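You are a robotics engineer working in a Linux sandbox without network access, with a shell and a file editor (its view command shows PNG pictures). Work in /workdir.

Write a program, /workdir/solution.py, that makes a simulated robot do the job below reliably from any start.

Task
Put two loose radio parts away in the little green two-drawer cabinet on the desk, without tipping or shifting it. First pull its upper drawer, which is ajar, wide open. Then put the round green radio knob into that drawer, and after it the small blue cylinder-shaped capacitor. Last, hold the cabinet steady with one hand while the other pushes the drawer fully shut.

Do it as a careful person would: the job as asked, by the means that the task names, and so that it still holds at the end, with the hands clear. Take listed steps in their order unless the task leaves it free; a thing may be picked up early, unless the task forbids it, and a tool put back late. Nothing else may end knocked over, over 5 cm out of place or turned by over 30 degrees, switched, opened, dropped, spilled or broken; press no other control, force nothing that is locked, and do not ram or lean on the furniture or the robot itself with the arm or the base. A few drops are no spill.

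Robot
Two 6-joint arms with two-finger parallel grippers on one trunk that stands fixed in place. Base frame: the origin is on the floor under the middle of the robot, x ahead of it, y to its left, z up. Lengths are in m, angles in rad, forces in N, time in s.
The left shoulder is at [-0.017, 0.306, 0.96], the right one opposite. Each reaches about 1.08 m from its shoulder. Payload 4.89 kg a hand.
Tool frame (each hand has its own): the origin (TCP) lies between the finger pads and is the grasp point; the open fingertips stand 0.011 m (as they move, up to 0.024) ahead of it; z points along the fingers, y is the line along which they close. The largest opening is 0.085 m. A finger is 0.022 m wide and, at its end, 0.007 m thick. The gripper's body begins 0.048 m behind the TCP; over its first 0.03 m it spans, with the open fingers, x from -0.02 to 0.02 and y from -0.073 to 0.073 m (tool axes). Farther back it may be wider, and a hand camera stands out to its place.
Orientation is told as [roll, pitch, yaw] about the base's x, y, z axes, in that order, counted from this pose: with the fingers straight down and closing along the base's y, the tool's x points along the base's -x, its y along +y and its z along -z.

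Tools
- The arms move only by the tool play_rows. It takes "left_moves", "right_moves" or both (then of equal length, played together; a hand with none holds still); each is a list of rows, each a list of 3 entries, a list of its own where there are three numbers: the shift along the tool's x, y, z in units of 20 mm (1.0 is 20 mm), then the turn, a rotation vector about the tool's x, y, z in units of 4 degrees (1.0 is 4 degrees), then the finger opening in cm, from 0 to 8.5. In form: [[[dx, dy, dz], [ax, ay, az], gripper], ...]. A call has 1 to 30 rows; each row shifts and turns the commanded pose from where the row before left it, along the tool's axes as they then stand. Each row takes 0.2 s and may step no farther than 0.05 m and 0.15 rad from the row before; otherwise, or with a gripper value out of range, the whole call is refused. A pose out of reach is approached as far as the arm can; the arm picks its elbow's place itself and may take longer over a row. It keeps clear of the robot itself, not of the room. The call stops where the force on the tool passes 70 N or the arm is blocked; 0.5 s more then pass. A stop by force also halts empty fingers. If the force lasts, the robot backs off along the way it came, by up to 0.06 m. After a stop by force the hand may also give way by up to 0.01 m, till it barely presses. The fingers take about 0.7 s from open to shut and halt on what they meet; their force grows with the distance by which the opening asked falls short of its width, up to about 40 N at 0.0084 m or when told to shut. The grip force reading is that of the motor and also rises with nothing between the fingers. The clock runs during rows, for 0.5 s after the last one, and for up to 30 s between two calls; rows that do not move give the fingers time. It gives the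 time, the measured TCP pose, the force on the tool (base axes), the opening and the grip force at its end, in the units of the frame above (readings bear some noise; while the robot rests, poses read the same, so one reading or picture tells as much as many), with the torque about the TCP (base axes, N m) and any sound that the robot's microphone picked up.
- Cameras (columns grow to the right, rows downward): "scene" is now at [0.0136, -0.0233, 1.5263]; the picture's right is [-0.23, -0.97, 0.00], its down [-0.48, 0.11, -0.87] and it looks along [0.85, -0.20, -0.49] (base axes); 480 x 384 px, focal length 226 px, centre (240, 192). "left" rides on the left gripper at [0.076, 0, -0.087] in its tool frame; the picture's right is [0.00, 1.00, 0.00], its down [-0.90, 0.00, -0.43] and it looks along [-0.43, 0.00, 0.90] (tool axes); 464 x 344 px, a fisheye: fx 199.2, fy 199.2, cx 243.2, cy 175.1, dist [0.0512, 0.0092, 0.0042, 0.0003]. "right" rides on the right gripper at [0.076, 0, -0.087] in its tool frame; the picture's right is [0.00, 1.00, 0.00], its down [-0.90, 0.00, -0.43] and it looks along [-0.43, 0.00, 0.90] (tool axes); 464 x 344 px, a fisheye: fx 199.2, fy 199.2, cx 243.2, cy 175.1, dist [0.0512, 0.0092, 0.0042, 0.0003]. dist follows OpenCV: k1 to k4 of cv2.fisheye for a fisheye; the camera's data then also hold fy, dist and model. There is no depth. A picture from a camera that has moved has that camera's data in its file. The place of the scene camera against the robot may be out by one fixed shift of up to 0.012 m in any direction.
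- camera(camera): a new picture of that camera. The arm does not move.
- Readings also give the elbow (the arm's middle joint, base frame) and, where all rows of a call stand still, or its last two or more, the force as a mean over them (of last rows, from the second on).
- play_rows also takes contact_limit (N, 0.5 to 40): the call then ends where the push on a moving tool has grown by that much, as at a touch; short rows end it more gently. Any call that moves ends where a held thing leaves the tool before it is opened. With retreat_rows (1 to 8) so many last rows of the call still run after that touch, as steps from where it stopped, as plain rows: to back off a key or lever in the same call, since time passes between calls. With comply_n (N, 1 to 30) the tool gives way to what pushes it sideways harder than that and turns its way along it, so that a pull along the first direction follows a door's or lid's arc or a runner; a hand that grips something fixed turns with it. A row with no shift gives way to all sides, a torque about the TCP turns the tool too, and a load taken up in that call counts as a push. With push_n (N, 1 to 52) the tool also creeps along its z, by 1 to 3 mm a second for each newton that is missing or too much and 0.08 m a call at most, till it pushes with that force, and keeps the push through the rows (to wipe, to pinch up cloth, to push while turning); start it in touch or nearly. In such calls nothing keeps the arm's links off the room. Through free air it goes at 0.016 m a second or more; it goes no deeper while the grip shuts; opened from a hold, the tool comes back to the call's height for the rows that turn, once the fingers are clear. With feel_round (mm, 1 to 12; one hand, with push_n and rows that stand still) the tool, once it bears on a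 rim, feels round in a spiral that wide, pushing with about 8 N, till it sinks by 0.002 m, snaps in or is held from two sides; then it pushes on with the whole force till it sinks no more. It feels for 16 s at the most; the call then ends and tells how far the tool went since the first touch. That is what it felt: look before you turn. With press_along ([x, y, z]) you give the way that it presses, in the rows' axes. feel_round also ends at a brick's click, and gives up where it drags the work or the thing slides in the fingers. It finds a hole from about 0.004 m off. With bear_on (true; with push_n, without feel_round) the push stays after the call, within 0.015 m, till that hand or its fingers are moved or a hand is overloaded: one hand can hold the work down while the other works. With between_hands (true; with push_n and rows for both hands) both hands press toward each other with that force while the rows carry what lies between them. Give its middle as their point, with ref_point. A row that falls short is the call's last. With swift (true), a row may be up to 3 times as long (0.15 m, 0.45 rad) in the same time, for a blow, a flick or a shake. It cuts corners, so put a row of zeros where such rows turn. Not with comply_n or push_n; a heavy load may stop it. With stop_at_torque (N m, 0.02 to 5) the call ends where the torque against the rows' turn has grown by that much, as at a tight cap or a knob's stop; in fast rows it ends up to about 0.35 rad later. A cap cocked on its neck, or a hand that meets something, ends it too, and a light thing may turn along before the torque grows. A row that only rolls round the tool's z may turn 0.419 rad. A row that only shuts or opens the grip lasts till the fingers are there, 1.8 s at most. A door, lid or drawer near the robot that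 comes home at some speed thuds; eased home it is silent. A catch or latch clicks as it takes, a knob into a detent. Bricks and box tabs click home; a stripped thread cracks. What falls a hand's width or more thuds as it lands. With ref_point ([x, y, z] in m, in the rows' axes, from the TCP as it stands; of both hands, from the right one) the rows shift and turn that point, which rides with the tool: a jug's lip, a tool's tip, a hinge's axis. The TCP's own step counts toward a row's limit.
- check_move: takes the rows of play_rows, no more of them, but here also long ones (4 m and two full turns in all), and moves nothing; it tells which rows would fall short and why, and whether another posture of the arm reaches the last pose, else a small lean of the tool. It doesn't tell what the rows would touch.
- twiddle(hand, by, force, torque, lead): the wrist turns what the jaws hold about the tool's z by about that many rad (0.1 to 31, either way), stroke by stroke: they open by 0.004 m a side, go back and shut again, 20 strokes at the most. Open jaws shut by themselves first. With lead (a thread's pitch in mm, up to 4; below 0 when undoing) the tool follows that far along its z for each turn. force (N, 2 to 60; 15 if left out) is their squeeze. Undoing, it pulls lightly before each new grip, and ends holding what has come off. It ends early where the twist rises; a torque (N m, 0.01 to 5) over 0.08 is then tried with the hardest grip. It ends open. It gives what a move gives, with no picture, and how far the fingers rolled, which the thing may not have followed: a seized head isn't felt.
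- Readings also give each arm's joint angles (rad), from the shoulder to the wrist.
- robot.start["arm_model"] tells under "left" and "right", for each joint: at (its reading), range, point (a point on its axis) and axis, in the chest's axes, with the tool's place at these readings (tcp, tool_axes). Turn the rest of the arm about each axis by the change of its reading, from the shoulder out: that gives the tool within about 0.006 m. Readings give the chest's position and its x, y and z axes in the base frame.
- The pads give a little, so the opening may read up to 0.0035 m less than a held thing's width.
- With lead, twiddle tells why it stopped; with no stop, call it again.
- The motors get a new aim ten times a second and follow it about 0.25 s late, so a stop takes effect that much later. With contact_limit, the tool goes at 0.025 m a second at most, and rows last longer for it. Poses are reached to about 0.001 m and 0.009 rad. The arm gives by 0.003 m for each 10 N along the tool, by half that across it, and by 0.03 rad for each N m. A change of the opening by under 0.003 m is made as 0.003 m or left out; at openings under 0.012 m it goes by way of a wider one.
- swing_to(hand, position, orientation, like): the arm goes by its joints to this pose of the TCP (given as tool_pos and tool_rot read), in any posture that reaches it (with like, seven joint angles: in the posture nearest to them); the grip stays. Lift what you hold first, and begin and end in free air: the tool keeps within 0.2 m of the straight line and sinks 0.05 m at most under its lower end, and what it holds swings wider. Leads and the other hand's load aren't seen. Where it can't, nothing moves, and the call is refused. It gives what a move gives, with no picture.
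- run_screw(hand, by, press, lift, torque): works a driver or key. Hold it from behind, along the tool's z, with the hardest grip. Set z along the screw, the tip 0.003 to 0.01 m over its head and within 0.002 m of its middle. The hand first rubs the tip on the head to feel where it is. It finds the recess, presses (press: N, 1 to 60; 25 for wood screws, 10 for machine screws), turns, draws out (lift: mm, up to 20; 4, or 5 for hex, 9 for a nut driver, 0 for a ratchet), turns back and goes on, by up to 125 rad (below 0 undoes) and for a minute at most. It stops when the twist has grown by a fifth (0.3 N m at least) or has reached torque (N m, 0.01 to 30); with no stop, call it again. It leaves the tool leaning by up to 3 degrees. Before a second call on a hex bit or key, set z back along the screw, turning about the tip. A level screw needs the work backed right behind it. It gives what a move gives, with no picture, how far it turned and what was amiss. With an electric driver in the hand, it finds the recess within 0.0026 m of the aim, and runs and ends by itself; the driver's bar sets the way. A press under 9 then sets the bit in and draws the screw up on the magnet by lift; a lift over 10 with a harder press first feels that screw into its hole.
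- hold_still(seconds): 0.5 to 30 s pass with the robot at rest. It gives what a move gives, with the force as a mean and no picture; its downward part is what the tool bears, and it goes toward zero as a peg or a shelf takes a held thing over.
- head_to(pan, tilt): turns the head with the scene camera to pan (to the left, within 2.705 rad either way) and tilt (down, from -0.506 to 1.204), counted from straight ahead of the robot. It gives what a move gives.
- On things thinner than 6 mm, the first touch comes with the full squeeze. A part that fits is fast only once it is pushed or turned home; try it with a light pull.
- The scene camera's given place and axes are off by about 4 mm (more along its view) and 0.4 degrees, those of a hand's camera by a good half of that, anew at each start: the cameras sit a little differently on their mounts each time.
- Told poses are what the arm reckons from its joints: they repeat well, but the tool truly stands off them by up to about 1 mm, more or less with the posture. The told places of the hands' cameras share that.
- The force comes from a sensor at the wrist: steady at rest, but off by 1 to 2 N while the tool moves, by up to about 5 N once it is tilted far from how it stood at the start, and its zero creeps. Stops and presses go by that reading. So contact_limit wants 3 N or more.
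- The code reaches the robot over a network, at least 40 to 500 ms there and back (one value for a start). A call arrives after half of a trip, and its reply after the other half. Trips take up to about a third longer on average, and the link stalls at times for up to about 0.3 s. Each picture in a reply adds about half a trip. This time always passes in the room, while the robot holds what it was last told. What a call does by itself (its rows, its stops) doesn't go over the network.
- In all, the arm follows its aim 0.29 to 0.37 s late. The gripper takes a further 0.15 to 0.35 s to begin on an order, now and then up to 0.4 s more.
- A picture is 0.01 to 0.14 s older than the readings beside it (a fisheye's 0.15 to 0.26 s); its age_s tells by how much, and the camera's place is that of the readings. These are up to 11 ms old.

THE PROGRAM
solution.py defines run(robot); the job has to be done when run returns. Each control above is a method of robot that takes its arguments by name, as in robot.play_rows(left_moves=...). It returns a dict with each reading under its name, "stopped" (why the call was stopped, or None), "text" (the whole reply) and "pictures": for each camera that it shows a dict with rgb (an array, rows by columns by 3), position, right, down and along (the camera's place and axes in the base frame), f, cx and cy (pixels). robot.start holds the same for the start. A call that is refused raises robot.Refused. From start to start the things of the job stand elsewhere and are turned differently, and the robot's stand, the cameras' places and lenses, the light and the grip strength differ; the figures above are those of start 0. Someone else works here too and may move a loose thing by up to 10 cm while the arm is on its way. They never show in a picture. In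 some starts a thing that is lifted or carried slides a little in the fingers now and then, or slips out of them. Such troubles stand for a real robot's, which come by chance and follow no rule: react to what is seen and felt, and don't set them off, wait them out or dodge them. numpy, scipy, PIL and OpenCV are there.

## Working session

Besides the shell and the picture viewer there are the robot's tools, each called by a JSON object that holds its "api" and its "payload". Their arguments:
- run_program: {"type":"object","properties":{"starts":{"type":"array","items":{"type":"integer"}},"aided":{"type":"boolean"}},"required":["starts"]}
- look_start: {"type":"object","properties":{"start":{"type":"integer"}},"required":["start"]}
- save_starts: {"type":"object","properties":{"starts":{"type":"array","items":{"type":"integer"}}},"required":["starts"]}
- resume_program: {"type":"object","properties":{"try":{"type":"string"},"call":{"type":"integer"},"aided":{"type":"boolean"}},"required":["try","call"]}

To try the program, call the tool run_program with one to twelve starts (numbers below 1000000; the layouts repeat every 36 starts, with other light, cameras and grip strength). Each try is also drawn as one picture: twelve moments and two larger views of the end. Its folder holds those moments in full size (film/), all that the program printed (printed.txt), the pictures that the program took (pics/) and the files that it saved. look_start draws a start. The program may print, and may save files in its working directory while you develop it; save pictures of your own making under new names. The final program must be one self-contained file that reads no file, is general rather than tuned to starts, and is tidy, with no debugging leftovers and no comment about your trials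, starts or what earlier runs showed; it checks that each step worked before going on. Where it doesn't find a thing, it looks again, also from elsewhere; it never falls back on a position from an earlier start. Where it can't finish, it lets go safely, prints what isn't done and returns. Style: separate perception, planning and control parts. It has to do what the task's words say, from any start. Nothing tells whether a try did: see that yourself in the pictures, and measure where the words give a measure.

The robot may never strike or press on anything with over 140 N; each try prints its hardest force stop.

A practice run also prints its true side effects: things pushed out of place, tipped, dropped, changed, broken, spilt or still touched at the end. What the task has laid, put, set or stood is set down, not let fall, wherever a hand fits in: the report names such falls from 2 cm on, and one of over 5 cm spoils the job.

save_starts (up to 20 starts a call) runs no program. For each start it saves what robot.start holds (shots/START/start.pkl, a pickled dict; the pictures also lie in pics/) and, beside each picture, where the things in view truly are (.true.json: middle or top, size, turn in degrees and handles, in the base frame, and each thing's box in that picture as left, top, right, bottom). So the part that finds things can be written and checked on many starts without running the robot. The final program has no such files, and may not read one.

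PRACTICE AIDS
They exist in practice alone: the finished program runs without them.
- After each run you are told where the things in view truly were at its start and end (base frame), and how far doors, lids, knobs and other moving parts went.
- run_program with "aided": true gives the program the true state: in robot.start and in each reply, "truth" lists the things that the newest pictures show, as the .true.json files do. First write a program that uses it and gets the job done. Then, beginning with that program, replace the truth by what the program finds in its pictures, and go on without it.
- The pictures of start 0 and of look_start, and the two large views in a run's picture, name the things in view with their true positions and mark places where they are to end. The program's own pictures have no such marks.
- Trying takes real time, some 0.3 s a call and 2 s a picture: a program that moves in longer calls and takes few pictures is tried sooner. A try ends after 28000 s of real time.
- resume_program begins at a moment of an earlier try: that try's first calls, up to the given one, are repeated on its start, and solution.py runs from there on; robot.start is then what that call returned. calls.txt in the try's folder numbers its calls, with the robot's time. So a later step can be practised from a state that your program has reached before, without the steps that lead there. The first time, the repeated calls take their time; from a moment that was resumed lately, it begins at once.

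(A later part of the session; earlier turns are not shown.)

```bash
cd /workdir; sed -n 1,290p src/3_planning.py
```

```text
# ======================================================================================
# Planning
# ======================================================================================

TRAVEL_HEIGHT = CABINET_TOP + 0.035        # hands go from place to place above the cabinet's top
LEAST_MARGIN = 0.4                         # share of the wanted clearances that a plan must keep
NO_BOXES = np.zeros((0, 2, 3))
ANY_YAW = (-np.pi, np.pi)

# A pose to be checked. The whole hand keeps off the solid boxes; its fingers' ends may meet the touched ones.
Check = namedtuple("Check", "pose solid touched", defaults=(NO_BOXES,))
Plan = namedtuple("Plan", "hand motion choice cost margin")


def columns(choice):
    return np.moveaxis(choice, -1, 0)


def lean(pose):
    return np.arccos(np.clip(-pose.axes[..., 2, 2], -1, 1))


def lowest(pose, opening):
    """Height of the hand's lowest point."""
    hand = gripper(opening)
    return (pose.carry(hand.centres)[..., 2] - hand.radii).min(-1)


def way_out(pose, share):
    """A direction between straight up (share 0) and back along the fingers (share 1)."""
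    return unit((1 - share[..., None]) * UP - share[..., None] * pose.axes[..., 2])


def raised(pose, opening, direction=UP):
    """The pose drawn back until the whole hand is at travelling height."""
    rise = np.maximum(DESK_HEIGHT + TRAVEL_HEIGHT - lowest(pose, opening), 0)
    return pose.moved(direction * (rise / direction[..., 2])[..., None])


def between(a, b, share):
    return a.moved((b.point - a.point) * share)


def blindness(pose, points, boxes=NO_BOXES, frame=None):
    """How badly the hand's camera sees the points (0 is well): they may be too far off its gaze, or behind boxes."""
    eye = pose.carry(EYE[None])
    off = np.arccos(np.clip(dot(unit(points - eye), pose.turn(GAZE)[..., None, :]), -1, 1))
    blind = ramp(off, 0.55, 1.1).mean(-1)
    if len(boxes):
        sight = points + (eye - points) * np.linspace(0.1, 0.9, 14)[:, None]
        blind = blind + ramp(box_distance(frame.to_local(sight), boxes).min(-1), 0.02, -0.02) * 3
    return blind


def touch_front(axes, balls, across, height, way, border=0.0):
    """Put these balls (centres about the tool's point, radii) at a place on the drawer's front, in the cabinet's frame.

    They meet the plane x = 0, a border within the front's edges, when going this way (1 or -1) along x.
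    """
    centres, radii = balls
    tips = np.take_along_axis(centres, (centres[..., 2] - radii).argmin(-1)[..., None, None], -2)[..., 0, :]
    point = np.stack([np.zeros_like(across), across, height], -1) - tips * [0, 1, 1]
    over = np.hypot(np.maximum(centres[..., 2] + point[..., 2:] - FRONT_TOP + border, 0),
                    np.maximum(np.abs(centres[..., 1] + point[..., 1:2]) - FRONT_HALF + border, 0))
    ahead = np.where(over < radii, way * centres[..., 0] + np.sqrt(np.abs(radii ** 2 - over ** 2)), -1)
    return point - way * ahead.max(-1)[..., None] * [1, 0, 0]


class Motion:
    """A family of hand paths, one for each choice of a few numbers within bounds.

    path gives the key poses; the first and the last are at travelling height. checks gives the poses
    to be tested for clearance, dislike how much a choice is to be avoided otherwise.
    """

    opening, part, held, over, least_margin = FULLY_OPEN, None, None, False, LEAST_MARGIN

    def touching(self):
        """Which of the hand's balls may meet what is touched."""
        return gripper(self.opening).blade


class Carry(Motion):
    """A hand on its way from place to place, with what it holds."""

    def __init__(self, opening, held):
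        self.opening, self.held = opening, held


class Look(Motion):
    """Point the hand's camera at a place.

    Given a spin of the wrist, it looks from straight above. Else it looks at a slant, past the cabinet,
    so that the side of a standing part shows, and from another side than an earlier view.
    """

    bounds = (ANY_YAW, (-0.9, 0.9), (-1.1, 1.1), (0.22, 0.55))

    def __init__(self, target, spin=None, earlier=None):
        self.target, self.spin = target, spin
        self.shunned = unit(target - earlier.origin) if earlier else UP

    def path(self, choice, world):
        yaw, roll, pitch, distance = columns(choice)
        axes = orient(yaw, roll, pitch)
        return [Pose(self.target - distance[..., None] * (axes @ GAZE) - axes @ EYE, axes)]

    def checks(self, path, world):
        return [Check(path[0], world.cabinet.boxes)]

    def dislike(self, choice, path, joints, world):
        slant = np.arccos(np.clip(-path[0].turn(GAZE)[..., 2], -1, 1))
        cost = 3 * np.abs(choice[..., 3] - 0.28)
        cost += 100 * np.maximum(DESK_HEIGHT + TRAVEL_HEIGHT - lowest(path[0], self.opening), 0)
        if self.spin is not None:
            return cost + slant ** 2 + (joints[..., 5] - self.spin) ** 2
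        return (cost + 6 * (slant - 0.45) ** 2 + 0.5 * lean(path[0]) ** 2 + 0.02 * joints[..., 5] ** 2
                + ramp(path[0].turn(GAZE) @ self.shunned, 0.8, 1.0)
                + blindness(path[0], self.target[None], world.cabinet.sheets, world.cabinet))


class Touch(Motion):
    """A motion made with the shut fingers, or with one finger of the open hand, which reaches a little farther."""

    OPENINGS = (0.0, 0.06)

    def __init__(self, opening):
        self.opening = opening

    def touching(self):
        hand = gripper(self.opening)
        return hand.blade & ((hand.side > 0) | (self.opening == 0))

    def tip(self, axes):
        """The lowest spot of those fingers, in the tool's frame, when the tool has these axes."""
        hand, tips, down = gripper(self.opening), self.touching(), -axes[..., 2, :]
        lowest_ball = (down @ hand.centres[tips].T + hand.radii[tips]).argmax(-1)
        return hand.centres[tips][lowest_ball] + hand.radii[tips][lowest_ball, None] * down

    def resting_on(self, place, axes):
        """The pose with that spot at a place."""
        return Pose(place - (axes @ self.tip(axes)[..., None])[..., 0], axes)


class Hold(Touch):
    """Set the fingertips on the cabinet's top, as nearly as can be at a given x."""

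    bounds = (ANY_YAW, (-1.5, 1.5), (-1.55, 1.55), (-0.075, 0.075), (-0.055, 0.055), (0, 0.8))

    def __init__(self, opening, aim):
        super().__init__(opening)
        self.aim = aim

    def path(self, choice, world):
        yaw, roll, pitch, x, y, share = columns(choice)
        touch = world.cabinet.pose(*self.resting_on(np.stack([x, y, np.full_like(x, CABINET_TOP)], -1), orient(yaw, roll, pitch)))
        over = touch.moved(0.006 * UP)
        return [raised(over, self.opening, way_out(over, share)), over, touch]

    def checks(self, path, world):
        above, over, touch = path
        boxes = np.r_[world.cabinet.boxes[1:], world.cabinet.slid(TRAVEL).boxes[1:]]
        return [Check(pose, boxes, world.cabinet.body[:1]) for pose in (touch, between(over, above, 0.4), above)]

    def dislike(self, choice, path, joints, world):
        x, y = columns(choice)[3:5]
        inside = np.minimum(HALF_LENGTH - np.abs(x), HALF_WIDTH - np.abs(y))
        return 0.3 * lean(path[2]) ** 2 + 5 * np.exp(-inside / 0.008) + 2 * np.hypot(x - self.aim, y) + 30 * self.opening


class Pull(Motion):
    """Hook one finger behind the drawer's front and draw it out."""

    opening = 0.045
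    bounds = (ANY_YAW, (-0.9, 0.9), (-1.0, 1.0), (-0.035, 0.035), (0.180, 0.188), (0.003, 0.016), (0, 1))

    def path(self, choice, world):
        yaw, roll, pitch, across, height, play, share = columns(choice)
        axes, hand, cabinet = orient(yaw, roll, pitch), gripper(self.opening), world.cabinet
        finger = hand.blade & (hand.side > 0)
        mirror = np.where(axes[..., :1, 1:2] > 0, [1, -1, 1], 1)
        balls = (hand.centres[finger] * mirror) @ np.swapaxes(axes, -1, -2), hand.radii[finger]
        shut = cabinet.pose(touch_front(axes, balls, across, height, 1) + [FRONT_INNER, 0, 0], axes)
        hook = shut.moved((cabinet.slide - play[..., None]) * cabinet.outward)
        pulled = shut.moved((TRAVEL - 0.003) * cabinet.outward)
        free = pulled.moved(-play[..., None] * cabinet.outward)
        up = way_out(hook, share)
        return [raised(hook, self.opening, up), hook, pulled, free, raised(free, self.opening, up)]

    def checks(self, path, world):
        above, hook, pulled, free, away = path
        ajar, wide = world.cabinet, world.cabinet.slid(TRAVEL - 0.003)
        rest = np.r_[wide.body, wide.walls[:2], wide.handles]
        return [Check(hook, ajar.boxes), Check(between(hook, above, 0.15), ajar.boxes), Check(between(hook, above, 0.3), ajar.boxes),
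                Check(above, ajar.boxes), Check(pulled, rest, wide.front), Check(away, wide.boxes)]

    def dislike(self, choice, path, joints, world):
        yaw, roll, pitch, across, height, _, _ = columns(choice)
        return (np.cos(yaw) ** 2 + roll ** 2 + 0.5 * pitch ** 2 + 8 * np.abs(across) + 1.5 * ((height - 0.180) / 0.008) ** 2
                + blindness(path[0], world.cabinet.landmarks))


class Push(Touch):
    """Push the drawer's front in, to a given slide."""

    bounds = (ANY_YAW, (-1.3, 1.3), (-1.4, 1.4), (-0.054, 0.054), (0.160, 0.187))

    def __init__(self, opening, slide):
        super().__init__(opening)
        self.slide = slide

    def contact(self, choice, border=0.0):
        """The tool's pose, in the cabinet's frame, with the fingers against the shut drawer."""
        yaw, roll, pitch, across, height = columns(choice)
        axes, hand, tips = orient(yaw, roll, pitch), gripper(self.opening), self.touching()
        balls = hand.centres[tips] @ np.swapaxes(axes, -1, -2), hand.radii[tips]
        return Pose(touch_front(axes, balls, across, height, -1, border) + [FRONT_OUTER, 0, 0], axes)

    def path(self, choice, world):
        cabinet = world.cabinet
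        shut = cabinet.pose(*self.contact(choice))
        before, home, free = (shut.moved(out * cabinet.outward) for out in (cabinet.slide + 0.014, self.slide, self.slide + 0.014))
        return [raised(before, self.opening), before, home, free, raised(free, self.opening)]

    def checks(self, path, world):
        above, before, home, free, away = path
        now, then = world.cabinet, world.cabinet.slid(self.slide)
        return [Check(above, now.boxes), Check(before, now.boxes), Check(between(before, above, 0.4), now.boxes),
                Check(home, then.handles, np.r_[then.front, then.body]), Check(home.moved(0.002 * now.outward), then.body),
                Check(away, then.boxes)]

    def dislike(self, choice, path, joints, world):
        back = np.maximum(path[1].axes[..., 2] @ world.cabinet.outward + 0.2, 0)
        across, height = columns(choice)[3:]
        slip = (self.contact(choice, -0.003).point - self.contact(choice, 0.005).point)[..., 0]  # were it to slide off an edge
        return (0.3 * lean(path[1]) ** 2 + 2 * back ** 2 + 1200 * across ** 2 + 1000 * slip + 20 * np.abs(height - 0.172) + 30 * self.opening
                + blindness(path[0], world.cabinet.landmarks))


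class Drag(Touch):
    """Set a fingertip on a part and draw it nearer. The arm is at full stretch, so the path is laid out in its joints."""

    RISES, STAGES, least_margin = (0.016, 0.05, 0.13, TRAVEL_HEIGHT), (0.0, 0.25, 0.5, 0.75, 1.0), 0.15

    def __init__(self, opening, part, arm, over):
        super().__init__(opening)
        self.part, self.arm, self.over = part, arm, over
        self.heading = np.arctan2(*(part.centre - arm.base)[1::-1])
        self.bounds = ((-1.2, 1.2), (0.0, 1.5), ANY_YAW, (0, 0.006), (0, 1), (-0.15, 0.15), (0, 0.9), (-1.0, 1.0))

    def course(self, choice):
        """A function that gives the pose at a stage of the drag (0 to 1), with the fingertip that far over the part's top."""
        aside, slant, spin, short, _, *changes = columns(choice)
        axes = Rotation.from_euler("ZYZ", np.stack([self.heading + aside, -slant, spin], -1)).as_matrix() * [-1, 1, -1]
        top, tip = self.part.top, self.tip(axes)
        touch = self.resting_on(self.part.centre * [1, 1, 0] + top * UP - short[..., None] * level(self.heading), axes)
        joints, change = self.arm.inverse(touch, self.over)[0], np.stack(changes, -1) @ np.eye(6)[[0, 2, 3]]
        return touch, lambda stage, rise: self.arm.hoist(joints + stage * change, tip, top + rise)

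    def path(self, choice, world):
        touch, pose = self.course(choice)
        return [*(pose(choice[..., 4:5] * rise / TRAVEL_HEIGHT, rise) for rise in self.RISES[::-1]), touch,
                *(pose(stage, 0) for stage in self.STAGES[1:]), *(pose(1, rise) for rise in self.RISES)]

    def checks(self, path, world):
        return [Check(pose, world.cabinet.boxes) for pose in path]

    def trail(self, path):
        """The places that the part goes through."""
        tips = np.array([pose.carry(self.tip(path[4].axes)[..., None, :])[..., 0, :] for pose in path[4:9]])
        return self.part.centre + tips[1:] - tips[0]

    def dislike(self, choice, path, joints, world):
        trail = self.trail(path)
        room = np.minimum(box_distance(world.desk.to_local(trail), KEEP_OUT),
                          box_distance(world.cabinet.to_local(trail), world.cabinet.body))
        far, length = (np.linalg.norm(trail[-1] - point, axis=-1) for point in (self.arm.base, self.part.centre))
        return (2000 * np.maximum(self.part.bulk + 0.005 - room, 0).sum(0) + 60 * np.maximum(far - 0.89, 0) + 8 * length
                + 40 * np.maximum(0.09 - room[-1], 0) + 1e5 * choice[..., 3] ** 2 + 20 * self.opening + 3 * self.over
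                + blindness(path[2], self.part.centre[None]))


class Grasp(Motion):
    """Take a part between the finger pads, closing across its axis. A wider hand may stand off it and sweep it in."""

    OPENINGS = (0.054, 0.082)

    def __init__(self, part, opening):
        self.part, self.opening = part, opening
        play = opening / 2 - 0.021
```

```bash
cd /workdir; sed -n 291,530p src/3_planning.py
```

```text
        self.bounds = (ANY_YAW, (-0.2, 0.2), (-1.3, 1.3), (-0.008, 0.008), (-play, play), (0, 1), (0.05, 0.22))

    def path(self, choice, world):
        yaw, roll, pitch, aside, off, share, back = columns(choice)
        part, axes, tip = self.part, orient(yaw, roll, pitch), fingertip(self.part.kind.grip_width)
        height = part.foot + (part.kind.tip_height if part.upright else 0.004) + 0.012 * np.abs(roll)
        height = height + tip * np.cos(pitch) + 0.011 * np.abs(np.sin(pitch))
        pads = (tip - 0.011) * axes[..., 2] + aside[..., None] * axes[..., 0] + off[..., None] * axes[..., 1]
        take = Pose((part.centre - pads) * [1, 1, 0] + height[..., None] * UP, axes)
        out = way_out(take, share)
        near, clear = take.moved(0.05 * out), take.moved(back[..., None] * out)
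        return [raised(clear, self.opening), clear, near, take]

    def checks(self, path, world):
        above, clear, near, take = path
        poses = take, between(take, near, 0.5), near, between(near, clear, 0.5), between(clear, above, 0.3), between(clear, above, 0.65), above
        return [Check(pose, world.cabinet.boxes) for pose in poses]

    def dislike(self, choice, path, joints, world):
        roll, pitch, aside, off, share, back = columns(choice)[1:]
        part, take = self.part, path[3]
        askew = 0 if part.upright else 30 * (take.axes[..., 1] @ part.axis) ** 2
        sight = [blindness(pose, part.centre[None], world.cabinet.sheets, world.cabinet) for pose in (path[0], path[2])]
        half = np.abs(off) + part.kind.grip_width / 2  # where the first finger meets the part, and how far under its top
        tip = take.point[..., 2] + np.sign(off) * half * take.axes[..., 2, 1] + fingertip(2 * half) * take.axes[..., 2, 2]
        bite = part.top - tip + 0.008 * np.abs(np.sin(pitch))
        return (pitch ** 2 + askew + 10 * np.abs(roll) + 200 * np.abs(aside) + 80 * np.abs(off) + 5000 * np.maximum(0.004 - bite, 0)
                + 0.2 * (1 - share) + 0.5 * back + 0.2 * sight[0] + sight[1])

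    def held_part(self, take):
        """The part in the tool's frame, once the fingers have centred it."""
        return Part(self.part.kind, (self.part.centre - take.point) @ take.axes * [1, 0, 1], self.part.axis @ take.axes)


class SetDown(Motion):
    """Lower a held part onto the drawer's floor, or onto the desk near a given place.

    Where room is reserved for another part, it keeps off that room and off the drawer's middle.
    """

    def __init__(self, held, place=None, reserved=None):
        self.held, self.place, self.reserved = held, place, reserved
        self.opening = held.kind.grip_width + 0.010
        area = ((0.095, 0.18), (-0.035, 0.035)) if place is None else ((-0.005, 0.005), (-0.005, 0.005))
        self.bounds = (ANY_YAW, (-0.6, 0.6), (-1.3, 1.3), *area, (0, 1))

    def path(self, choice, world):
        yaw, roll, pitch, x, y, share = columns(choice)
        frame, floor = (world.cabinet, TRAY_FLOOR) if self.place is None else (Frame(*self.place[:2], 0.0), 0.0)
        axes = orient(yaw, roll, pitch)
        centre = axes @ self.held.centre
        under = np.minimum(centre[..., 2] - self.held.depth((axes @ self.held.axis)[..., 2]),
                           lowest(Pose(np.zeros_like(centre), axes), self.held.kind.grip_width))
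        down = frame.pose(np.stack([x - centre[..., 0], y - centre[..., 1], floor - under], -1), axes)
        above = raised(down, self.opening, way_out(down, share))
        return [above, down, above]

    def checks(self, path, world):
        cabinet = world.cabinet
        boxes = np.r_[cabinet.body, cabinet.front, cabinet.walls] if self.place is None else cabinet.boxes
        return [Check(between(path[1], path[0], share), boxes) for share in (0, 0.1, 0.2, 0.35, 0.55, 1)]

    def dislike(self, choice, path, joints, world):
        tilt = np.abs(np.arcsin(np.clip(path[1].turn(self.held.axis)[..., 2], -1, 1)) - (np.pi / 2 if self.held.axis[2] ** 2 > 0.05 else 0))
        cost = 2 * tilt ** 2 + 0.2 * lean(path[1]) ** 2
        if self.place is not None:
            return cost
        cabinet = world.cabinet
        x, y = columns(choice)[3:5]
        cost += 300 * np.maximum(x - (FRONT_INNER + cabinet.slide - 0.018), 0)
        if self.reserved:
            gap = ball_gap((path[1].carry(self.held.centre[None]), [self.held.bulk]), self.reserved)
            cost += 100 * np.maximum(0.01 - gap, 0) + 4 * np.exp(-(np.hypot(x - FRONT_INNER - cabinet.slide / 2, y) / 0.018) ** 2)
        return cost + 0.5 * blindness(path[0], cabinet.landmarks)

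    def room(self, down):
        """The balls that the hand and its part take up at the end."""
        hand = gripper(self.opening)
        return down.carry(np.r_[hand.centres, [self.held.centre]]), np.r_[hand.radii, self.held.bulk]


def arm_travel(a, b):
    """Roughly how far the arm's outer parts go between two sets of joints."""
    return np.linalg.norm((a - b) * [0.8, 0.8, 0.5, 0.3, 0.25, 0.1], axis=-1)


def respace(way, count):
    """Evenly spaced sets of joints along a way."""
    done = np.r_[0, np.cumsum(arm_travel(way[1:], way[:-1]))]
    return np.stack([np.interp(np.linspace(0, done[-1], count), done, joint) for joint in way.T], -1)


def find_way(start, goal, clear, rng):
    """A way through clear sets of joints, or None. Trees of straight legs grow from both ends until they meet."""
    if clear(np.linspace(start, goal, 80)).all():
        return np.array([start, goal])
    trees = [[[start]], [[goal]]]
    for _ in range(8):
        stops = start + rng.uniform(-0.3, 1.3, (240, 6)).clip(0, 1) * (goal - start)
        stops += rng.uniform(0, 1, (240, 1)) ** 2 * (np.r_[0, -0.8, 0.8, 0, 0, 0] + rng.normal(size=(240, 6)) * [0.4, 0.3, 0.4, 0.6, 0.5, 0.8])
        stops, reached = stops[clear(stops)], []
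        for tree in trees:
            ends = np.array([branch[-1] for branch in tree])
            nearest = arm_travel(stops[:, None], ends).argmin(1)
            free = clear(np.linspace(ends[nearest], stops, 30)).all(0)
            reached.append({i: [*tree[nearest[i]], stops[i]] for i in np.flatnonzero(free)})
            tree += reached[-1].values()
        ways = [np.array(branch + reached[1][i][-2::-1]) for i, branch in reached[0].items() if i in reached[1]]
        for way in sorted(ways, key=lambda way: arm_travel(way[1:], way[:-1]).sum())[:5]:
            if clear(respace(way, 200)).all():
                return tighten(respace(way, 90), clear)
    return None


def tighten(way, clear):
    """Pull a way taut and round its corners, as far as it stays clear."""
    for span in np.repeat([12, 6, 3, 1], 8):
        ends = np.arange(1, span + 1)[:, None]
        padded = np.r_[way[0] - (way[1] - way[0]) * ends[::-1], way, way[-1] + (way[-1] - way[-2]) * ends]
        step = (padded[:-2 * span] + padded[2 * span:] - 2 * way) / 4
        blocked = np.r_[0, np.flatnonzero(~clear(way + step)), len(way) - 1]
        freedom = ramp(np.abs(np.arange(len(way))[:, None] - blocked).min(1), 0, 2 * span)
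        way = way + freedom[:, None] * step
    return way


def strain(margins):
    """A cost that rises steeply as a margin (1: as much as wanted) runs out."""
    return 10 * (np.exp(-3 * np.maximum(margins, 0)) - 3 * np.minimum(margins, 0)).sum(-1)


class Planner:
    """Chooses, for a motion, the numbers that keep an arm in reach and clear of everything."""

    def __init__(self, arms, world, rng):
        self.arms, self.world, self.rng = arms, world, rng

    def margins(self, hand, joints, spare, check, motion, other):
        """Each clearance at a pose, as a share of what is wanted. other is the other arm, as balls."""
        arm, world, shape = self.arms[hand], self.world, gripper(motion.opening)
        _, (links, thick) = arm.forward(joints)
        centres, radii, blade = shape.centres, shape.radii, motion.touching()
        if motion.held:
            centres, radii, blade = np.r_[centres, [motion.held.centre]], np.r_[radii, motion.held.bulk], np.r_[blade, True]
        balls, rough = check.pose.carry(centres), (check.pose.carry(shape.rough_centres), shape.rough_radii)
        busy = motion.held or motion.part
        parts = [(part.centre[None], [part.bulk]) for kind, part in world.parts.items() if not busy or kind is not busy.kind]

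        def gap(frame, boxes, points, sizes):
            return (box_distance(frame.to_local(points), boxes) - sizes).min(-1)

        return np.stack([
            np.where(spare > 0, (joints[..., 2] - 0.02) / 0.17, spare / 0.004),
            arm.room(joints),
            gap(world.desk, KEEP_OUT, links, thick) / 0.03,
            gap(world.desk, KEEP_OUT, balls, radii) / 0.015,
            ((links[..., 2] - thick).min(-1) - DESK_HEIGHT) / 0.03,
            ((balls[..., 2] - radii)[..., ~blade].min(-1) - DESK_HEIGHT) / 0.01,
            gap(world.cabinet, np.r_[check.solid, check.touched], links, thick) / 0.012,
            np.minimum(gap(world.cabinet, check.solid, balls, radii),
                       gap(world.cabinet, check.touched, balls[..., ~blade, :], radii[~blade])) / 0.005,
            ball_gap((balls, radii), join_balls(parts)) / 0.005 if parts else np.full_like(spare, 9),
            ball_gap(rough, (links[..., :18, :], thick[:18])) / 0.02,
            ball_gap(join_balls([(links, thick), rough]), other) / 0.03], -1)

    def rate(self, hand, motion, choice, other):
        """The cost and the least margin of a choice, or of many."""
        path = motion.path(choice, self.world)
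        checks = motion.checks(path, self.world)
        postures = [self.arms[hand].inverse(check.pose, motion.over) for check in checks]
        margins = np.min([self.margins(hand, *posture, check, motion, other) for posture, check in zip(postures, checks)], 0)
        return strain(margins) + motion.dislike(choice, path, postures[0][0], self.world), margins.min(-1)

    def plan(self, hand, motion, other):
        """The best plan found; where room is tight the search goes on for longer."""
        plans = []
        for count, rounds in ((800, 14), (2000, 20), (2000, 20)):
            choice, _ = search(lambda trials: self.rate(hand, motion, trials, other)[0], *np.transpose(motion.bounds),
                               self.rng, count, rounds)
            plans.append(Plan(hand, motion, choice, *self.rate(hand, motion, choice, other)))
            best = min(plans, key=lambda plan: plan.cost)
            if not -1.5 < best.margin < 0.8:
                break
        return best

    def adapt(self, plan, other):
        """The plan changed a little, to suit a newer finding."""
        (low, high), (hand, motion, choice) = np.transpose(plan.motion.bounds), plan[:3]
        low, high = np.clip(choice + np.outer([-0.02, 0.02], high - low), low, high)
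        choice, _ = search(lambda trials: self.rate(hand, motion, trials, other)[0], low, high, self.rng, 400, 8)
        return Plan(hand, motion, choice, *self.rate(hand, motion, choice, other))

    def swept(self, plan):
        """The room that an arm takes up during a plan, as balls."""
        arm, path = self.arms[plan.hand], plan.motion.path(plan.choice, self.world)
        poses = path + [between(a, b, 0.5) for a, b in zip(path, path[1:])]
        centres, radii = join_balls([arm.balls(arm.inverse(pose)[0], plan.motion.opening, rough=True) for pose in poses])
        _, kept = np.unique(np.round(np.c_[centres / 0.025, radii / 0.01]), axis=0, return_index=True)
        return centres[kept], radii[kept]

    def plan_any(self, hand, motions, other):
        """The best plan among several motions; later ones are tried only while the earlier ones come out poorly."""
        plans = []
        for motion in motions:
            if all(plan.cost > 4 for plan in plans):
                plans.append(self.plan(hand, motion, other))
        return min(plans, key=lambda plan: plan.cost)

    def plan_pair(self, works, aim):
        """Plans (hold, work): one hand holds the cabinet near x = aim, the other does one of these motions. Or None."""
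        nobody, holds, pairs = (np.full((1, 3), 9.0), np.zeros(1)), [Hold(opening, aim) for opening in Touch.OPENINGS], []
        alone = [(self.plan_any(OTHER[hand], holds, nobody), self.plan_any(hand, works, nobody)) for hand in HANDS]
        for plans in sorted(alone, key=lambda plans: sum(plan.cost for plan in plans)):
            for first, second in (plans, plans[::-1]):
                if min(first.margin, second.margin) < LEAST_MARGIN or any(
                        a.cost + b.cost < first.cost + second.cost + 0.7 for a, b in pairs):
                    continue
                for _ in range(2):
                    first, second = self.plan(second.hand, second.motion, self.swept(first)), first
                if min(first.margin, second.margin) >= LEAST_MARGIN:
                    pairs.append((first, second) if first.motion in holds else (second, first))
        return min(pairs, key=lambda pair: pair[0].cost + pair[1].cost, default=None)

    def route(self, hand, start, goal, motion, other):
        """Poses that lead from one set of joints to another above the cabinet's top, or None."""
        arm, boxes = self.arms[hand], self.world.cabinet.boxes

        def margins(joints):
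            pose, _ = arm.forward(joints)
            height = (lowest(pose, motion.opening) - DESK_HEIGHT - CABINET_TOP) / 0.025
            found = self.margins(hand, joints, np.ones_like(height), Check(pose, boxes), motion, other)
            return np.concatenate([found, height[..., None]], -1)

        for ample, slack in ((1.4, 0.1), (0.9, 0.25)):
            wanted = np.minimum(margins(np.array([start, goal])).min(0), ample) - slack
            way = find_way(start, goal, lambda joints: (margins(joints) >= wanted).all(-1), self.rng)
            if way is not None:
                return [Pose(*pose) for pose in zip(*arm.forward(respace(way, 400))[0])]
        return None
```

```bash
cd /workdir; cat src/4_control.py
```

```text
# ======================================================================================
# Control
# ======================================================================================

ROW_SHIFT, ROW_TURN, MOST_ROWS = 0.02, np.radians(4), 30
BUMP = 6.0             # a push on the hand that ends a move near things
TOUCH = 3.5            # a push that counts as having touched, in slow moves
HOLD_FORCE = 22.0
DRAG_DEPTH = 0.0045    # how far a dragging fingertip is sent past its first touch; the arm's give makes the force


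def turn_between(a, b):
    return Rotation.from_matrix(a.axes.T @ b.axes).as_rotvec()


class Body:
    """The robot: its latest readings, its cameras, and the moves of one hand at a time."""

    def __init__(self, robot):
        self.robot, self.reading = robot, robot.start
        self.arms = {hand: Arm(robot.start["arm_model"][hand], np.array(robot.start["chest position"])) for hand in HANDS}
        self.orders = dict.fromkeys(HANDS, FULLY_OPEN)
        self.mounts = {camera: np.zeros(6) for camera in (*HANDS, "scene")}

    def pose(self, hand):
        turn = Rotation.from_euler("xyz", self.reading[f"{hand}_tool_rot"]).as_matrix()
        return Pose(np.array(self.reading[f"{hand}_tool_pos"]), turn * [-1, 1, -1])

    def joints(self, hand):
        return np.delete(self.reading[f"{hand}_joint angles"], 2)

    def width(self, hand):
        return round(float(np.clip(self.reading[f"{hand}_width"], 0, FULLY_OPEN)), 3)

    def force(self, hand):
        return np.array(self.reading.get(f"{hand}_mean force", self.reading[f"{hand}_force"]))

    def balls(self, hand, rough=True):
        return self.arms[hand].balls(self.joints(hand), self.width(hand), rough)

    def view(self, camera, picture=None):
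        picture = picture or self.robot.camera(camera=camera)["pictures"][camera]
        return View(picture, join_balls([self.balls(hand, rough=False) for hand in HANDS])).remounted(self.mounts[camera])

    def turn_head(self, pan, tilt):
        self.reading = self.robot.head_to(pan=pan, tilt=tilt)

    def swing(self, hand, joints):
        """Go by the joints, which may change the arm's posture."""
        pose, _ = self.arms[hand].forward(joints)
        orientation = Rotation.from_matrix(pose.axes * [-1, 1, -1]).as_euler("xyz")
        try:
            self.reading = self.robot.swing_to(hand=hand, position=pose.point.tolist(), orientation=orientation.tolist(),
                                               like=np.insert(joints, 2, 0).tolist())
        except self.robot.Refused as refusal:
            raise Trouble(f"a swing was refused: {refusal}") from None
        if arm_travel(self.joints(hand), joints) > 0.1:
            raise Trouble(f"the {hand} arm did not swing as it should")

    def play(self, hand, poses, rest=0, **options):
        """Go through these poses, one row each, then rest for some rows. Gives why it stopped, or None."""
        poses = [self.pose(hand), *poses]
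        poses += poses[-1:] * rest
        rows = [[((b.point - a.point) @ a.axes / ROW_SHIFT).tolist(), (turn_between(a, b) / ROW_TURN).tolist(), 100 * self.orders[hand]]
                for a, b in zip(poses, poses[1:])]
        for first in range(0, len(rows), MOST_ROWS):
            try:
                self.reading = self.robot.play_rows(**{f"{hand}_moves": rows[first:first + MOST_ROWS]}, **options)
            except self.robot.Refused as refusal:
                raise Trouble(f"a move was refused: {refusal}") from None
            if self.reading["stopped"]:
                return self.reading["stopped"]
        return None

    def follow(self, hand, poses):
        """Go along a finely sampled path in free air, speeding up and slowing down gently."""
        steps = [max(np.linalg.norm(b.point - a.point) / 0.035, np.linalg.norm(turn_between(a, b)) / 0.11)
                 for a, b in zip(poses, poses[1:])]
        done = np.cumsum([0, *steps])
        pace = np.minimum(np.bartlett(int(done[-1]) + 6)[1:-1] * (done[-1] + 5) / 6, 1)
        marks = np.searchsorted(done, np.cumsum(pace) / pace.sum() * done[-1]).clip(0, len(poses) - 1)
        return self.play(hand, [poses[mark] for mark in marks], rest=2)

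    def line(self, hand, goal, step=0.02, **options):
        """Go straight to a pose, by about this much in a row."""
        start = self.pose(hand)
        shift, turn = goal.point - start.point, turn_between(start, goal)
        count = int(max(np.linalg.norm(shift) / step, np.linalg.norm(turn) / 0.1)) + 1
        return self.play(hand, [Pose(start.point + share * shift, start.axes @ Rotation.from_rotvec(share * turn).as_matrix())
                                for share in np.linspace(0, 1, count + 1)[1:]], **options)

    def miss(self, hand, goal):
        return np.linalg.norm(goal.point - self.pose(hand).point)

    def trim(self, hand, goal):
        """Take out what is left of an error, and check that the hand is there."""
        if self.miss(hand, goal) > 0.001:
            self.line(hand, goal, rest=2, contact_limit=BUMP)
        if self.miss(hand, goal) > 0.004:
            raise Trouble(f"the {hand} hand did not get to its place")

    def grip(self, hand, opening, rest=5):
        self.orders[hand] = opening
        self.play(hand, [], rest)

    def bear_down(self, hand):
        """Press straight down, and go on doing so until this hand next moves."""
        self.play(hand, [], 10, push_n=HOLD_FORCE, press_along=(-UP @ self.pose(hand).axes).tolist(), bear_on=True)


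class Pilot:
    """Takes the hands along planned ways, and remembers how to get them out again."""

    def __init__(self, body, planner):
        self.body, self.planner = body, planner
        self.rests = {hand: body.joints(hand) for hand in HANDS}
        self.ways_out = {hand: [] for hand in HANDS}
        self.held = dict.fromkeys(HANDS)

    def plan(self, hand, *motions):
        """A plan for this hand with the other one at rest; None if there is no room for it."""
        other = self.body.arms[OTHER[hand]].balls(self.rests[OTHER[hand]], FULLY_OPEN, rough=True)
        plan = self.planner.plan_any(hand, motions, other)
        return plan if plan.margin >= plan.motion.least_margin else None

    def path(self, plan):
        return plan.motion.path(plan.choice, self.planner.world)

    def check_hold(self, hand):
        if self.held[hand] and not 0.008 < self.body.width(hand) < 0.034:
            kind, self.held[hand] = self.held[hand].kind, None
            self.planner.world.lose(kind)
            raise Trouble(f"the {kind.name} is not in the fingers")

    def travel(self, hand, joints, opening=FULLY_OPEN):
        """Go to these joint angles above the cabinet's top; an empty hand takes the opening on the way."""
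        body, over = self.body, self.body.arms[hand].is_over(joints)
        self.back_out(hand)
        if over != body.arms[hand].is_over(body.joints(hand)):
            self.turn_over(hand, over)
        if not self.held[hand]:
            body.orders[hand] = opening
        if np.abs(joints - body.joints(hand)).max() < 0.01:
            return body.grip(hand, body.orders[hand])
        poses = self.planner.route(hand, body.joints(hand), joints, Carry(body.width(hand), self.held[hand]), body.balls(OTHER[hand]))
        if poses is None:
            raise Trouble(f"there is no clear way for the {hand} arm")
        stopped = body.follow(hand, poses)
        if stopped:
            body.grip(hand, body.orders[hand])
        self.check_hold(hand)
        if stopped or body.miss(hand, poses[-1]) > 0.01:
            raise Trouble(f"the {hand} arm was stopped on its way: {stopped}")

    def turn_over(self, hand, over):
        """Swing the arm over or back, high up and to its own side. Only short swings keep to the way that is meant."""
        first, *others = respace(Arm.TURNING_OVER, 30)[::1 if over else -1]
        self.travel(hand, first, self.body.orders[hand])
        for joints in others:
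            self.body.swing(hand, joints)

    def rest(self, hand):
        if np.abs(self.rests[hand] - self.body.joints(hand)).max() > 0.05:
            self.travel(hand, self.rests[hand])

    def begin(self, *plans):
        """Go to where the plans begin, one hand after the other; the second hand makes way first."""
        self.rest(OTHER[plans[0].hand])
        for plan in plans:
            joints, _ = self.body.arms[plan.hand].inverse(self.path(plan)[0], plan.motion.over)
            self.travel(plan.hand, joints, plan.motion.opening)

    def advance(self, hand, goal, step=0.02, limit=BUMP):
        """Go straight on among things until the goal or a touch. Gives whether something was touched."""
        self.ways_out[hand].append(self.body.pose(hand))
        stopped = self.body.line(hand, goal, step, rest=2, contact_limit=limit)
        if stopped and self.held[hand]:
            self.body.grip(hand, 0.0)
        self.check_hold(hand)
        return bool(stopped)

    def reach(self, hand, goal):
        """Go straight to a goal that should be free."""
        if self.advance(hand, goal):
            raise Trouble(f"the {hand} hand met something on its way in")
        self.body.trim(hand, goal)

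    def back_out(self, hand):
        """Go back up the way the hand came."""
        while self.ways_out[hand]:
            goal = self.ways_out[hand].pop()
            if self.body.line(hand, goal, 0.012):
                self.body.grip(hand, self.body.orders[hand])
                self.body.line(hand, goal, 0.012, contact_limit=2 * BUMP)
        self.check_hold(hand)
```

```bash
cd /workdir; cat src/5_job.py
```

```text
# ======================================================================================
# The job
# ======================================================================================

ATTEMPTS = 8
WIDE_OPEN, SHUT = TRAVEL - 0.012, 0.004


def survey(body, rng):
    """Find the desk and, roughly, the cabinet; look around with the head if the first pictures don't show them."""
    views = [body.view(camera, picture) for camera, picture in body.robot.start["pictures"].items()]
    for pan in (0.0, -0.6, 0.6, -1.2, 1.2, None):
        desk = find_desk(views, rng)
        place = spot_cabinet(views, desk) if desk else None
        if place is not None:
            return World(desk, Cabinet(*place[:2], 0.0, AJAR))
        if pan is not None:
            body.turn_head(pan, 0.6)
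            views.append(body.view("scene"))
    raise Trouble("the desk or the cabinet is nowhere to be seen")


class Job:
    """The steps of the task. Each checks its result and raises Trouble if it is to be tried again."""

    def __init__(self, robot):
        self.rng, self.body = np.random.default_rng(0), Body(robot)
        self.world = survey(self.body, self.rng)
        self.planner = Planner(self.body.arms, self.world, self.rng)
        self.pilot = Pilot(self.body, self.planner)
        self.scout = self.hands_by_nearness(self.world.cabinet.origin)[0]
        self.last_seen = {kind: self.world.desk.to_base([0.2, 0.05, 0]) for kind in KINDS}
        self.drawer_unchecked = False

    def hands_by_nearness(self, point):
        return sorted(HANDS, key=lambda hand: np.linalg.norm(point - self.body.arms[hand].base))

    def loose(self):
        held = [part.kind for part in self.pilot.held.values() if part]
        return [kind for kind in KINDS if kind not in self.world.stored and kind not in held]

    # ---- looking ----

    def look(self, hands, motion):
        for hand in hands:
            plan = self.pilot.plan(hand, motion)
            if plan:
                self.pilot.begin(plan)
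                return self.body.view(hand)
        raise Trouble("no hand can look there")

    def measure_cabinet(self, spins=(-0.8, 0.8), mount_spread=KNOWN_MOUNT):
        """Look at the cabinet from above with the hand turned in several ways, and fit it to all those views."""
        world, views = self.world, []
        for spin in spins * 4:
            view = self.look([self.scout], Look(world.cabinet.middle, spin))
            found, agreement = locate_cabinet(view, world.cabinet, mount_spread, self.rng)
            if agreement < 0.55:
                continue
            views = [*views, view] if found.offset_from(world.cabinet) < 0.025 else [view]
            world.move_cabinet(found)
            if len(views) >= len(spins):
                found, mount, agreement = fit_cabinet(views[-len(spins):], found, mount_spread)
                if agreement > 0.62:
                    world.move_cabinet(found)
                    self.body.mounts[self.scout] += mount
                    self.drawer_unchecked = False
                    views = [view.remounted(mount) for view in views]
                    for view in views:
                        world.note(view, self.loose())
                    return views
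        raise Trouble("the cabinet cannot be made out")

    def confirm_cabinet(self, hand):
        """Check from where the hand is that the cabinet still stands where it was measured; else measure it anew."""
        before, view = self.world.cabinet, self.body.view(hand)
        start = before if hand == self.scout else settle_cabinet(view, before, self.rng)
        found, _, agreement = fit_cabinet([view], start)
        if agreement > 0.6 and found.slid(before.slide).offset_from(before) < (0.006 if hand == self.scout else 0.015):
            return True
        self.measure_cabinet()
        if self.world.cabinet.offset_from(before) > 0.004:
            raise Trouble("the cabinet has been moved")
        return False

    def approach(self, *plans):
        """Bring the hands to where their plans at the cabinet begin, and make sure that it has not moved meanwhile."""
        self.pilot.begin(*plans)
        if not self.confirm_cabinet(plans[-1].hand):
            self.pilot.begin(*plans)

    def sight(self, kind, place):
        """Look at a place, from two sides if need be. Gives a view that shows the part there, or None."""
        world, view = self.world, None
        for _ in range(2):
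            world.forget(kind)
            view = self.look(self.hands_by_nearness(place), Look(place, earlier=view))
            world.note(view, self.loose())
            if kind in world.parts and np.linalg.norm(world.parts[kind].centre - place) < 0.04:
                self.last_seen[kind] = world.parts[kind].centre
                return view
            if world.trust.get(kind, 0) > 0.6:
                break
        return None

    def search_on(self, kind):
        """Look at the nearest place that has not been seen yet; when there is none, begin anew."""
        world = self.world
        places = world.unseen_places(kind)
        if not len(places):
            world.lookalikes[kind] = np.zeros((0, 3))
            world.lose(kind)
            self.measure_cabinet()
            return
        place = places[np.linalg.norm(places - self.last_seen[kind], axis=1).argmin()]
        world.unseen[kind] &= np.linalg.norm(world.places - place, axis=1) > 0.035
        world.note(self.look(self.hands_by_nearness(place), Look(place)), self.loose())

    def find(self, kind):
        """Look at where a part was seen, and search for it if it is not there. Gives a near view of it."""
        world = self.world
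        if kind in world.lifted and kind not in world.parts:  # it may have fallen into the drawer
            place = world.cabinet.to_base([FRONT_INNER + world.cabinet.slide / 2, 0, TRAY_FLOOR])
            world.note(self.look(self.hands_by_nearness(place), Look(place)), self.loose())
        for _ in range(20):
            if kind not in world.parts:
                self.search_on(kind)
            elif view := self.sight(kind, world.parts[kind].centre):
                return view
        raise Trouble(f"the {kind.name} is nowhere to be seen")

    def inspect(self, plan, views):
        """Refit the part that a plan is aimed at, with a close view and the earlier ones. Gives the plan adapted to it."""
        world, expected, view = self.world, plan.motion.part, self.body.view(plan.hand)
        kind = expected.kind
        spots = [place for _, place in spot_parts(view, kind, world.desk, world.cabinet)
                 if np.linalg.norm(place - expected.centre) < 0.02]
        if not spots:
            world.lose(kind)
            world.note(view, self.loose())
            raise Trouble(f"the {kind.name} is no longer where it was")
        views.append(view)
        part, overlap = fit_part(views, kind, spots[0], self.rng)
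        if overlap < 0.3:
            world.lookalikes[kind] = np.r_[world.lookalikes[kind], spots[:1]]
            world.lose(kind)
            raise Trouble(f"that is not the {kind.name}")
        world.put(part)
        plan.motion.part = part
        plan = self.planner.adapt(plan, self.body.balls(OTHER[plan.hand]))
        askew = not part.upright and abs(part.axis @ self.body.pose(plan.hand).axes[:, 1]) > 0.3
        if askew or plan.margin < plan.motion.least_margin / 2:
            raise Trouble(f"the {kind.name} has to be taken another way")
        return plan

    # ---- the drawer ----

    def hold_cabinet(self, hold):
        _, over, touch = self.pilot.path(hold)
        self.pilot.reach(hold.hand, over)
        free = self.body.force(hold.hand)
        if not self.pilot.advance(hold.hand, touch.moved(-0.006 * UP), 0.001, TOUCH):
            raise Trouble("the holding hand did not meet the cabinet")
        self.body.bear_down(hold.hand)
        if (self.body.force(hold.hand) - free)[2] < HOLD_FORCE / 3:
            raise Trouble("the holding hand does not bear on the cabinet")

    def ready_pair(self, pair):
        """Bring both hands over their places and have the holding one bear down on the cabinet."""
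        hold, work = pair
        self.approach(*sorted(pair, key=lambda plan: plan.hand == self.scout))
        self.hold_cabinet(hold)
        if not self.confirm_cabinet(work.hand):
            self.pilot.begin(*pair)
            self.hold_cabinet(hold)

    def release_pair(self, pair, slide):
        self.world.move_cabinet(self.world.cabinet.slid(slide))
        for plan in pair[::-1]:
            self.pilot.back_out(plan.hand)
        self.measure_cabinet()

    def pull_drawer(self):
        """Pull the drawer wide open, with the other hand steadying the cabinet if it can reach."""
        pilot, cabinet = self.pilot, self.world.cabinet
        plans = self.planner.plan_pair([Pull()], -0.025)
        if plans:
            self.ready_pair(plans)
        else:
            plans = (pilot.plan(self.scout, Pull()),)
            if plans[0] is None:
                raise Trouble("no hand can get behind the drawer's front")
            self.approach(*plans)
        hand = plans[-1].hand
        above, hook, pulled, free, away = pilot.path(plans[-1])
        self.drawer_unchecked = True
        pilot.reach(hand, between(hook, above, 0.7))
        pilot.reach(hand, hook)
        self.body.line(hand, pulled, 0.003, rest=2, contact_limit=22)
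        short = (pulled.point - self.body.pose(hand).point) @ cabinet.outward
        pilot.ways_out[hand] = [pose.moved(-short * cabinet.outward) for pose in (away, free)]
        self.release_pair(plans, max(TRAVEL - 0.003 - short, cabinet.slide))
        if self.world.cabinet.slide < WIDE_OPEN:
            raise Trouble("the drawer is not wide open yet")

    def push_drawer(self, slide):
        """Push the drawer in to this slide while the other hand holds the cabinet. Gives whether it was felt to come home."""
        pilot, body, cabinet = self.pilot, self.body, self.world.cabinet
        pair = self.planner.plan_pair([Push(opening, slide) for opening in Touch.OPENINGS], 0.025)
        if pair is None:
            raise Trouble("the hands cannot hold the cabinet and push its drawer at once")
        self.ready_pair(pair)
        hand = pair[1].hand
        _, before, home, free, away = pilot.path(pair[1])
        self.drawer_unchecked = True
        pilot.reach(hand, before)
        stopped = body.line(hand, home.moved(0.005 * cabinet.outward), 0.004, rest=2, contact_limit=22)
        if not stopped and slide == 0:
            stopped = body.line(hand, home.moved(-0.011 * cabinet.outward), 0.0005, rest=2, contact_limit=4.5)
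        short = (body.pose(hand).point - home.point) @ cabinet.outward
        pilot.ways_out[hand] = [pose.moved(max(short, 0) * cabinet.outward) for pose in (away, free)]
        self.release_pair(pair, np.clip(slide + short, 0, max(cabinet.slide, 0)))
        return bool(stopped) and short < 0.004

    # ---- the parts ----

    def plan_grasps(self, kind, slide):
        """A grasp for each hand that can take the part with the drawer this far out, the best first."""
        with self.world.supposing(slide):
            grasps = [[Grasp(self.world.parts[kind], opening) for opening in Grasp.OPENINGS] for _ in HANDS]
            plans = [self.pilot.plan(hand, *motions) for hand, motions in zip(HANDS, grasps)]
        return sorted(filter(None, plans), key=lambda plan: plan.cost + 1.5 * (plan.hand != self.scout))

    def plan_drag(self, kind, slide):
        """A plan to draw a part nearer with the drawer this far out, or None. Only the right arm has room to turn over."""
        part = self.world.parts[kind]
        hand = self.hands_by_nearness(part.centre)[0]
        drags = [Drag(opening, part, self.body.arms[hand], over) for over in {False, hand == "right"} for opening in Touch.OPENINGS]
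        with self.world.supposing(slide):
            return self.pilot.plan(hand, *drags)

    def plan_last_part(self):
        """Looking ahead: the best way for either hand to stand the capacitor in the open drawer, or None."""
        motion = SetDown(Part(CAPACITOR, 0.02 * UP, -UP))
        with self.world.supposing(max(self.world.cabinet.slide, WIDE_OPEN)):
            return min(filter(None, (self.pilot.plan(hand, motion) for hand in HANDS)), key=lambda plan: plan.cost, default=None)

    def plan_stowing(self, hand, held):
        """A plan to set a held part down in the drawer; the knob leaves room for the capacitor."""
        last = self.plan_last_part() if held.kind is KNOB else None
        return self.pilot.plan(hand, SetDown(held, reserved=last and last.motion.room(self.pilot.path(last)[1])))

    def leads_to_drawer(self, grasp):
        return self.pilot.plan(grasp.hand, SetDown(grasp.motion.held_part(self.pilot.path(grasp)[-1]))) is not None

    def draw_near(self, plan, view):
        """Set a fingertip on a part and slide it over the desk."""
        pilot, body, hand = self.pilot, self.body, plan.hand
        pilot.begin(plan)
        for pose in pilot.path(plan)[1:3]:
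            pilot.reach(hand, pose)
        plan = self.inspect(plan, [view])
        path, (touch, course) = pilot.path(plan), plan.motion.course(plan.choice)
        pilot.reach(hand, path[3])
        if not pilot.advance(hand, course(0, -0.007), 0.001, TOUCH):
            raise Trouble(f"the fingertip missed the {plan.motion.part.kind.name}")
        rise, stages = (body.pose(hand).point - touch.point)[2] - DRAG_DEPTH, np.linspace(0, 1, MOST_ROWS)
        body.play(hand, [course(stage, rise) for stage in stages], contact_limit=25)
        reached = min(stages, key=lambda stage: body.miss(hand, course(stage, rise)))
        pilot.ways_out[hand] = [course(reached, height) for height in Drag.RISES[::-1]]
        self.world.put(plan.motion.part._replace(centre=plan.motion.trail(path)[-1]), 0.5)
        pilot.back_out(hand)

    def fetch(self, kind):
        """Find a part, and draw it nearer while no hand can take it. Gives a near view of it, and the grasps."""
        for drags_left in (3, 2, 1, 0):
            view, cabinet = self.find(kind), self.world.cabinet
            if cabinet.holds(self.world.parts[kind].centre):
                return view, []
            plans = self.plan_grasps(kind, cabinet.slide)
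            drag = drags_left and not plans and self.plan_drag(kind, cabinet.slide)
            if not drag:
                return view, plans
            self.draw_near(drag, view)

    def pick_up(self, plan, view):
        pilot, hand, views = self.pilot, plan.hand, [view]
        pilot.begin(plan)
        _, clear, near, _ = pilot.path(plan)
        pilot.reach(hand, clear)
        pilot.reach(hand, near)
        plan = self.inspect(plan, views)
        _, _, near, take = pilot.path(plan)
        pilot.reach(hand, between(take, near, 0.7))
        if pilot.advance(hand, take, 0.003):
            if self.body.miss(hand, take) > 0.012:
                raise Trouble("the fingers met something on the way down")
            self.body.line(hand, self.body.pose(hand).moved(0.004 * UP))
        self.body.grip(hand, 0.0, 8)
        pilot.held[hand] = plan.motion.held_part(self.body.pose(hand))
        self.world.lose(plan.motion.part.kind)
        pilot.check_hold(hand)
        self.world.lifted.add(plan.motion.part.kind)
        pilot.back_out(hand)

    def set_down(self, plan):
        """Lower the held part until it touches, and let go. Gives where it then is."""
        pilot, body, hand = self.pilot, self.body, plan.hand
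        above, down, _ = pilot.path(plan)
        body.trim(hand, above)
        touched = (pilot.advance(hand, between(down, above, 0.011 / (above.point - down.point)[2]), 0.004)
                   or pilot.advance(hand, down.moved(-0.011 * UP), 0.0008, TOUCH))
        if not touched or body.miss(hand, down) > 0.016:
            self.measure_cabinet()
            raise Trouble("the part did not touch down where it should")
        held, pose, pilot.held[hand] = pilot.held[hand], body.pose(hand), None
        body.grip(hand, body.width(hand) + 0.010, 6)
        pilot.back_out(hand)
        return Part(held.kind, pose.carry(held.centre[None])[0], pose.turn(held.axis))

    def set_aside(self, hand):
        """Put the held part on a free place of the desk that is handy for the hand that best reaches into the drawer."""
        held, last = self.pilot.held[hand], self.plan_last_part()
        places = self.world.free_places(held.kind)
        far = np.maximum(np.linalg.norm(places - self.body.arms[last.hand if last else self.scout].base, axis=1), 0.8)
        for place in places[np.argsort(3 * far + np.linalg.norm(places - self.last_seen[held.kind], axis=1))][:24:3]:
            plan = self.pilot.plan(hand, SetDown(held, place))
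            if plan:
                self.pilot.begin(plan)
                return self.world.put(self.set_down(plan))
        raise Trouble(f"there is no free place for the {held.kind.name}")

    def clear_the_way(self):
        """Before the drawer comes out, move such parts aside as could hardly be taken afterwards."""
        def later(kind):
            return min((plan.cost for plan in self.plan_grasps(kind, TRAVEL)), default=np.inf)

        for kind in self.loose():
            if kind not in self.world.parts or later(kind) > 3:
                view, plans = self.fetch(kind)
                if plans and later(kind) > max(3, plans[0].cost + 2):
                    self.pick_up(plans[0], view)
                    self.set_aside(plans[0].hand)

    # ---- the steps ----

    def study_cabinet(self):
        views = self.measure_cabinet((-1.9, 0.0, 1.9), LOOSE_MOUNT)
        self.world.desk = align_desk(views, self.world.desk, self.world.cabinet, self.rng)

    def check_drawer(self):
        if self.drawer_unchecked:
            self.measure_cabinet()

    def open_drawer(self):
        self.check_drawer()
        if self.world.cabinet.slide < WIDE_OPEN:
            self.let_go()
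            self.clear_the_way()
            self.pull_drawer()

    def put_away(self, kind):
        world, pilot = self.world, self.pilot
        self.open_drawer()
        if kind in self.loose():
            view, plans = self.fetch(kind)
            if world.cabinet.holds(world.parts[kind].centre):
                return world.stored.add(kind)
            if not plans:
                if self.plan_grasps(kind, AJAR) or self.plan_drag(kind, AJAR):
                    self.push_drawer(AJAR)
                raise Trouble(f"the {kind.name} cannot be taken with the drawer open")
            self.pick_up(next(filter(self.leads_to_drawer, plans[:-1]), plans[-1]), view)
        hand = next(hand for hand in HANDS if pilot.held[hand])
        plan = self.plan_stowing(hand, pilot.held[hand])
        if plan is None:
            self.set_aside(hand)
            raise Trouble(f"the {kind.name} has to be taken anew to get into the drawer")
        self.approach(plan)
        felt = self.set_down(plan)
        if not self.sight(kind, felt.centre) and world.trust.get(kind, 0) < 0.6:
            world.put(felt)
        if not world.cabinet.holds(world.parts[kind].centre):
            raise Trouble(f"the {kind.name} is not in the drawer")
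        world.stored.add(kind)

    def shut_drawer(self):
        self.check_drawer()
        if not self.push_drawer(0.0) or self.world.cabinet.slide > SHUT:
            raise Trouble("the drawer is not fully shut yet")

    def let_go(self):
        for hand in HANDS:
            if self.pilot.held[hand]:
                self.set_aside(hand)

    def withdraw(self):
        for hand in self.rng.permutation(HANDS):
            self.pilot.rest(str(hand))

    def attempt(self, step):
        """Try a step until it works, backing the hands out after each trouble. Gives whether it did."""
        for _ in range(ATTEMPTS):
            try:
                for hand in HANDS:
                    self.pilot.back_out(hand)
                step()
                return True
            except Trouble as trouble:
                print(f"Trying again: {trouble}.")
        return False


def run(robot):
    names = ["measure the cabinet", "open the drawer", "put the knob in", "put the capacitor in", "shut the drawer"]
    try:
        job = Job(robot)
    except Trouble as trouble:
        return print(f"Nothing is done: {trouble}.")
    steps = [job.study_cabinet, job.open_drawer, lambda: job.put_away(KNOB), lambda: job.put_away(CAPACITOR), job.shut_drawer]
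    done = next((index for index, step in enumerate(steps) if not job.attempt(step)), len(steps))
    left = names[done:] + [name for name, step in (("set down what is held", job.let_go), ("take the hands clear", job.withdraw))
                           if not job.attempt(step)]
    print("Not done: " + ", ".join(left) + "." if left else "Done: both parts are in the drawer, and it is shut.")
```

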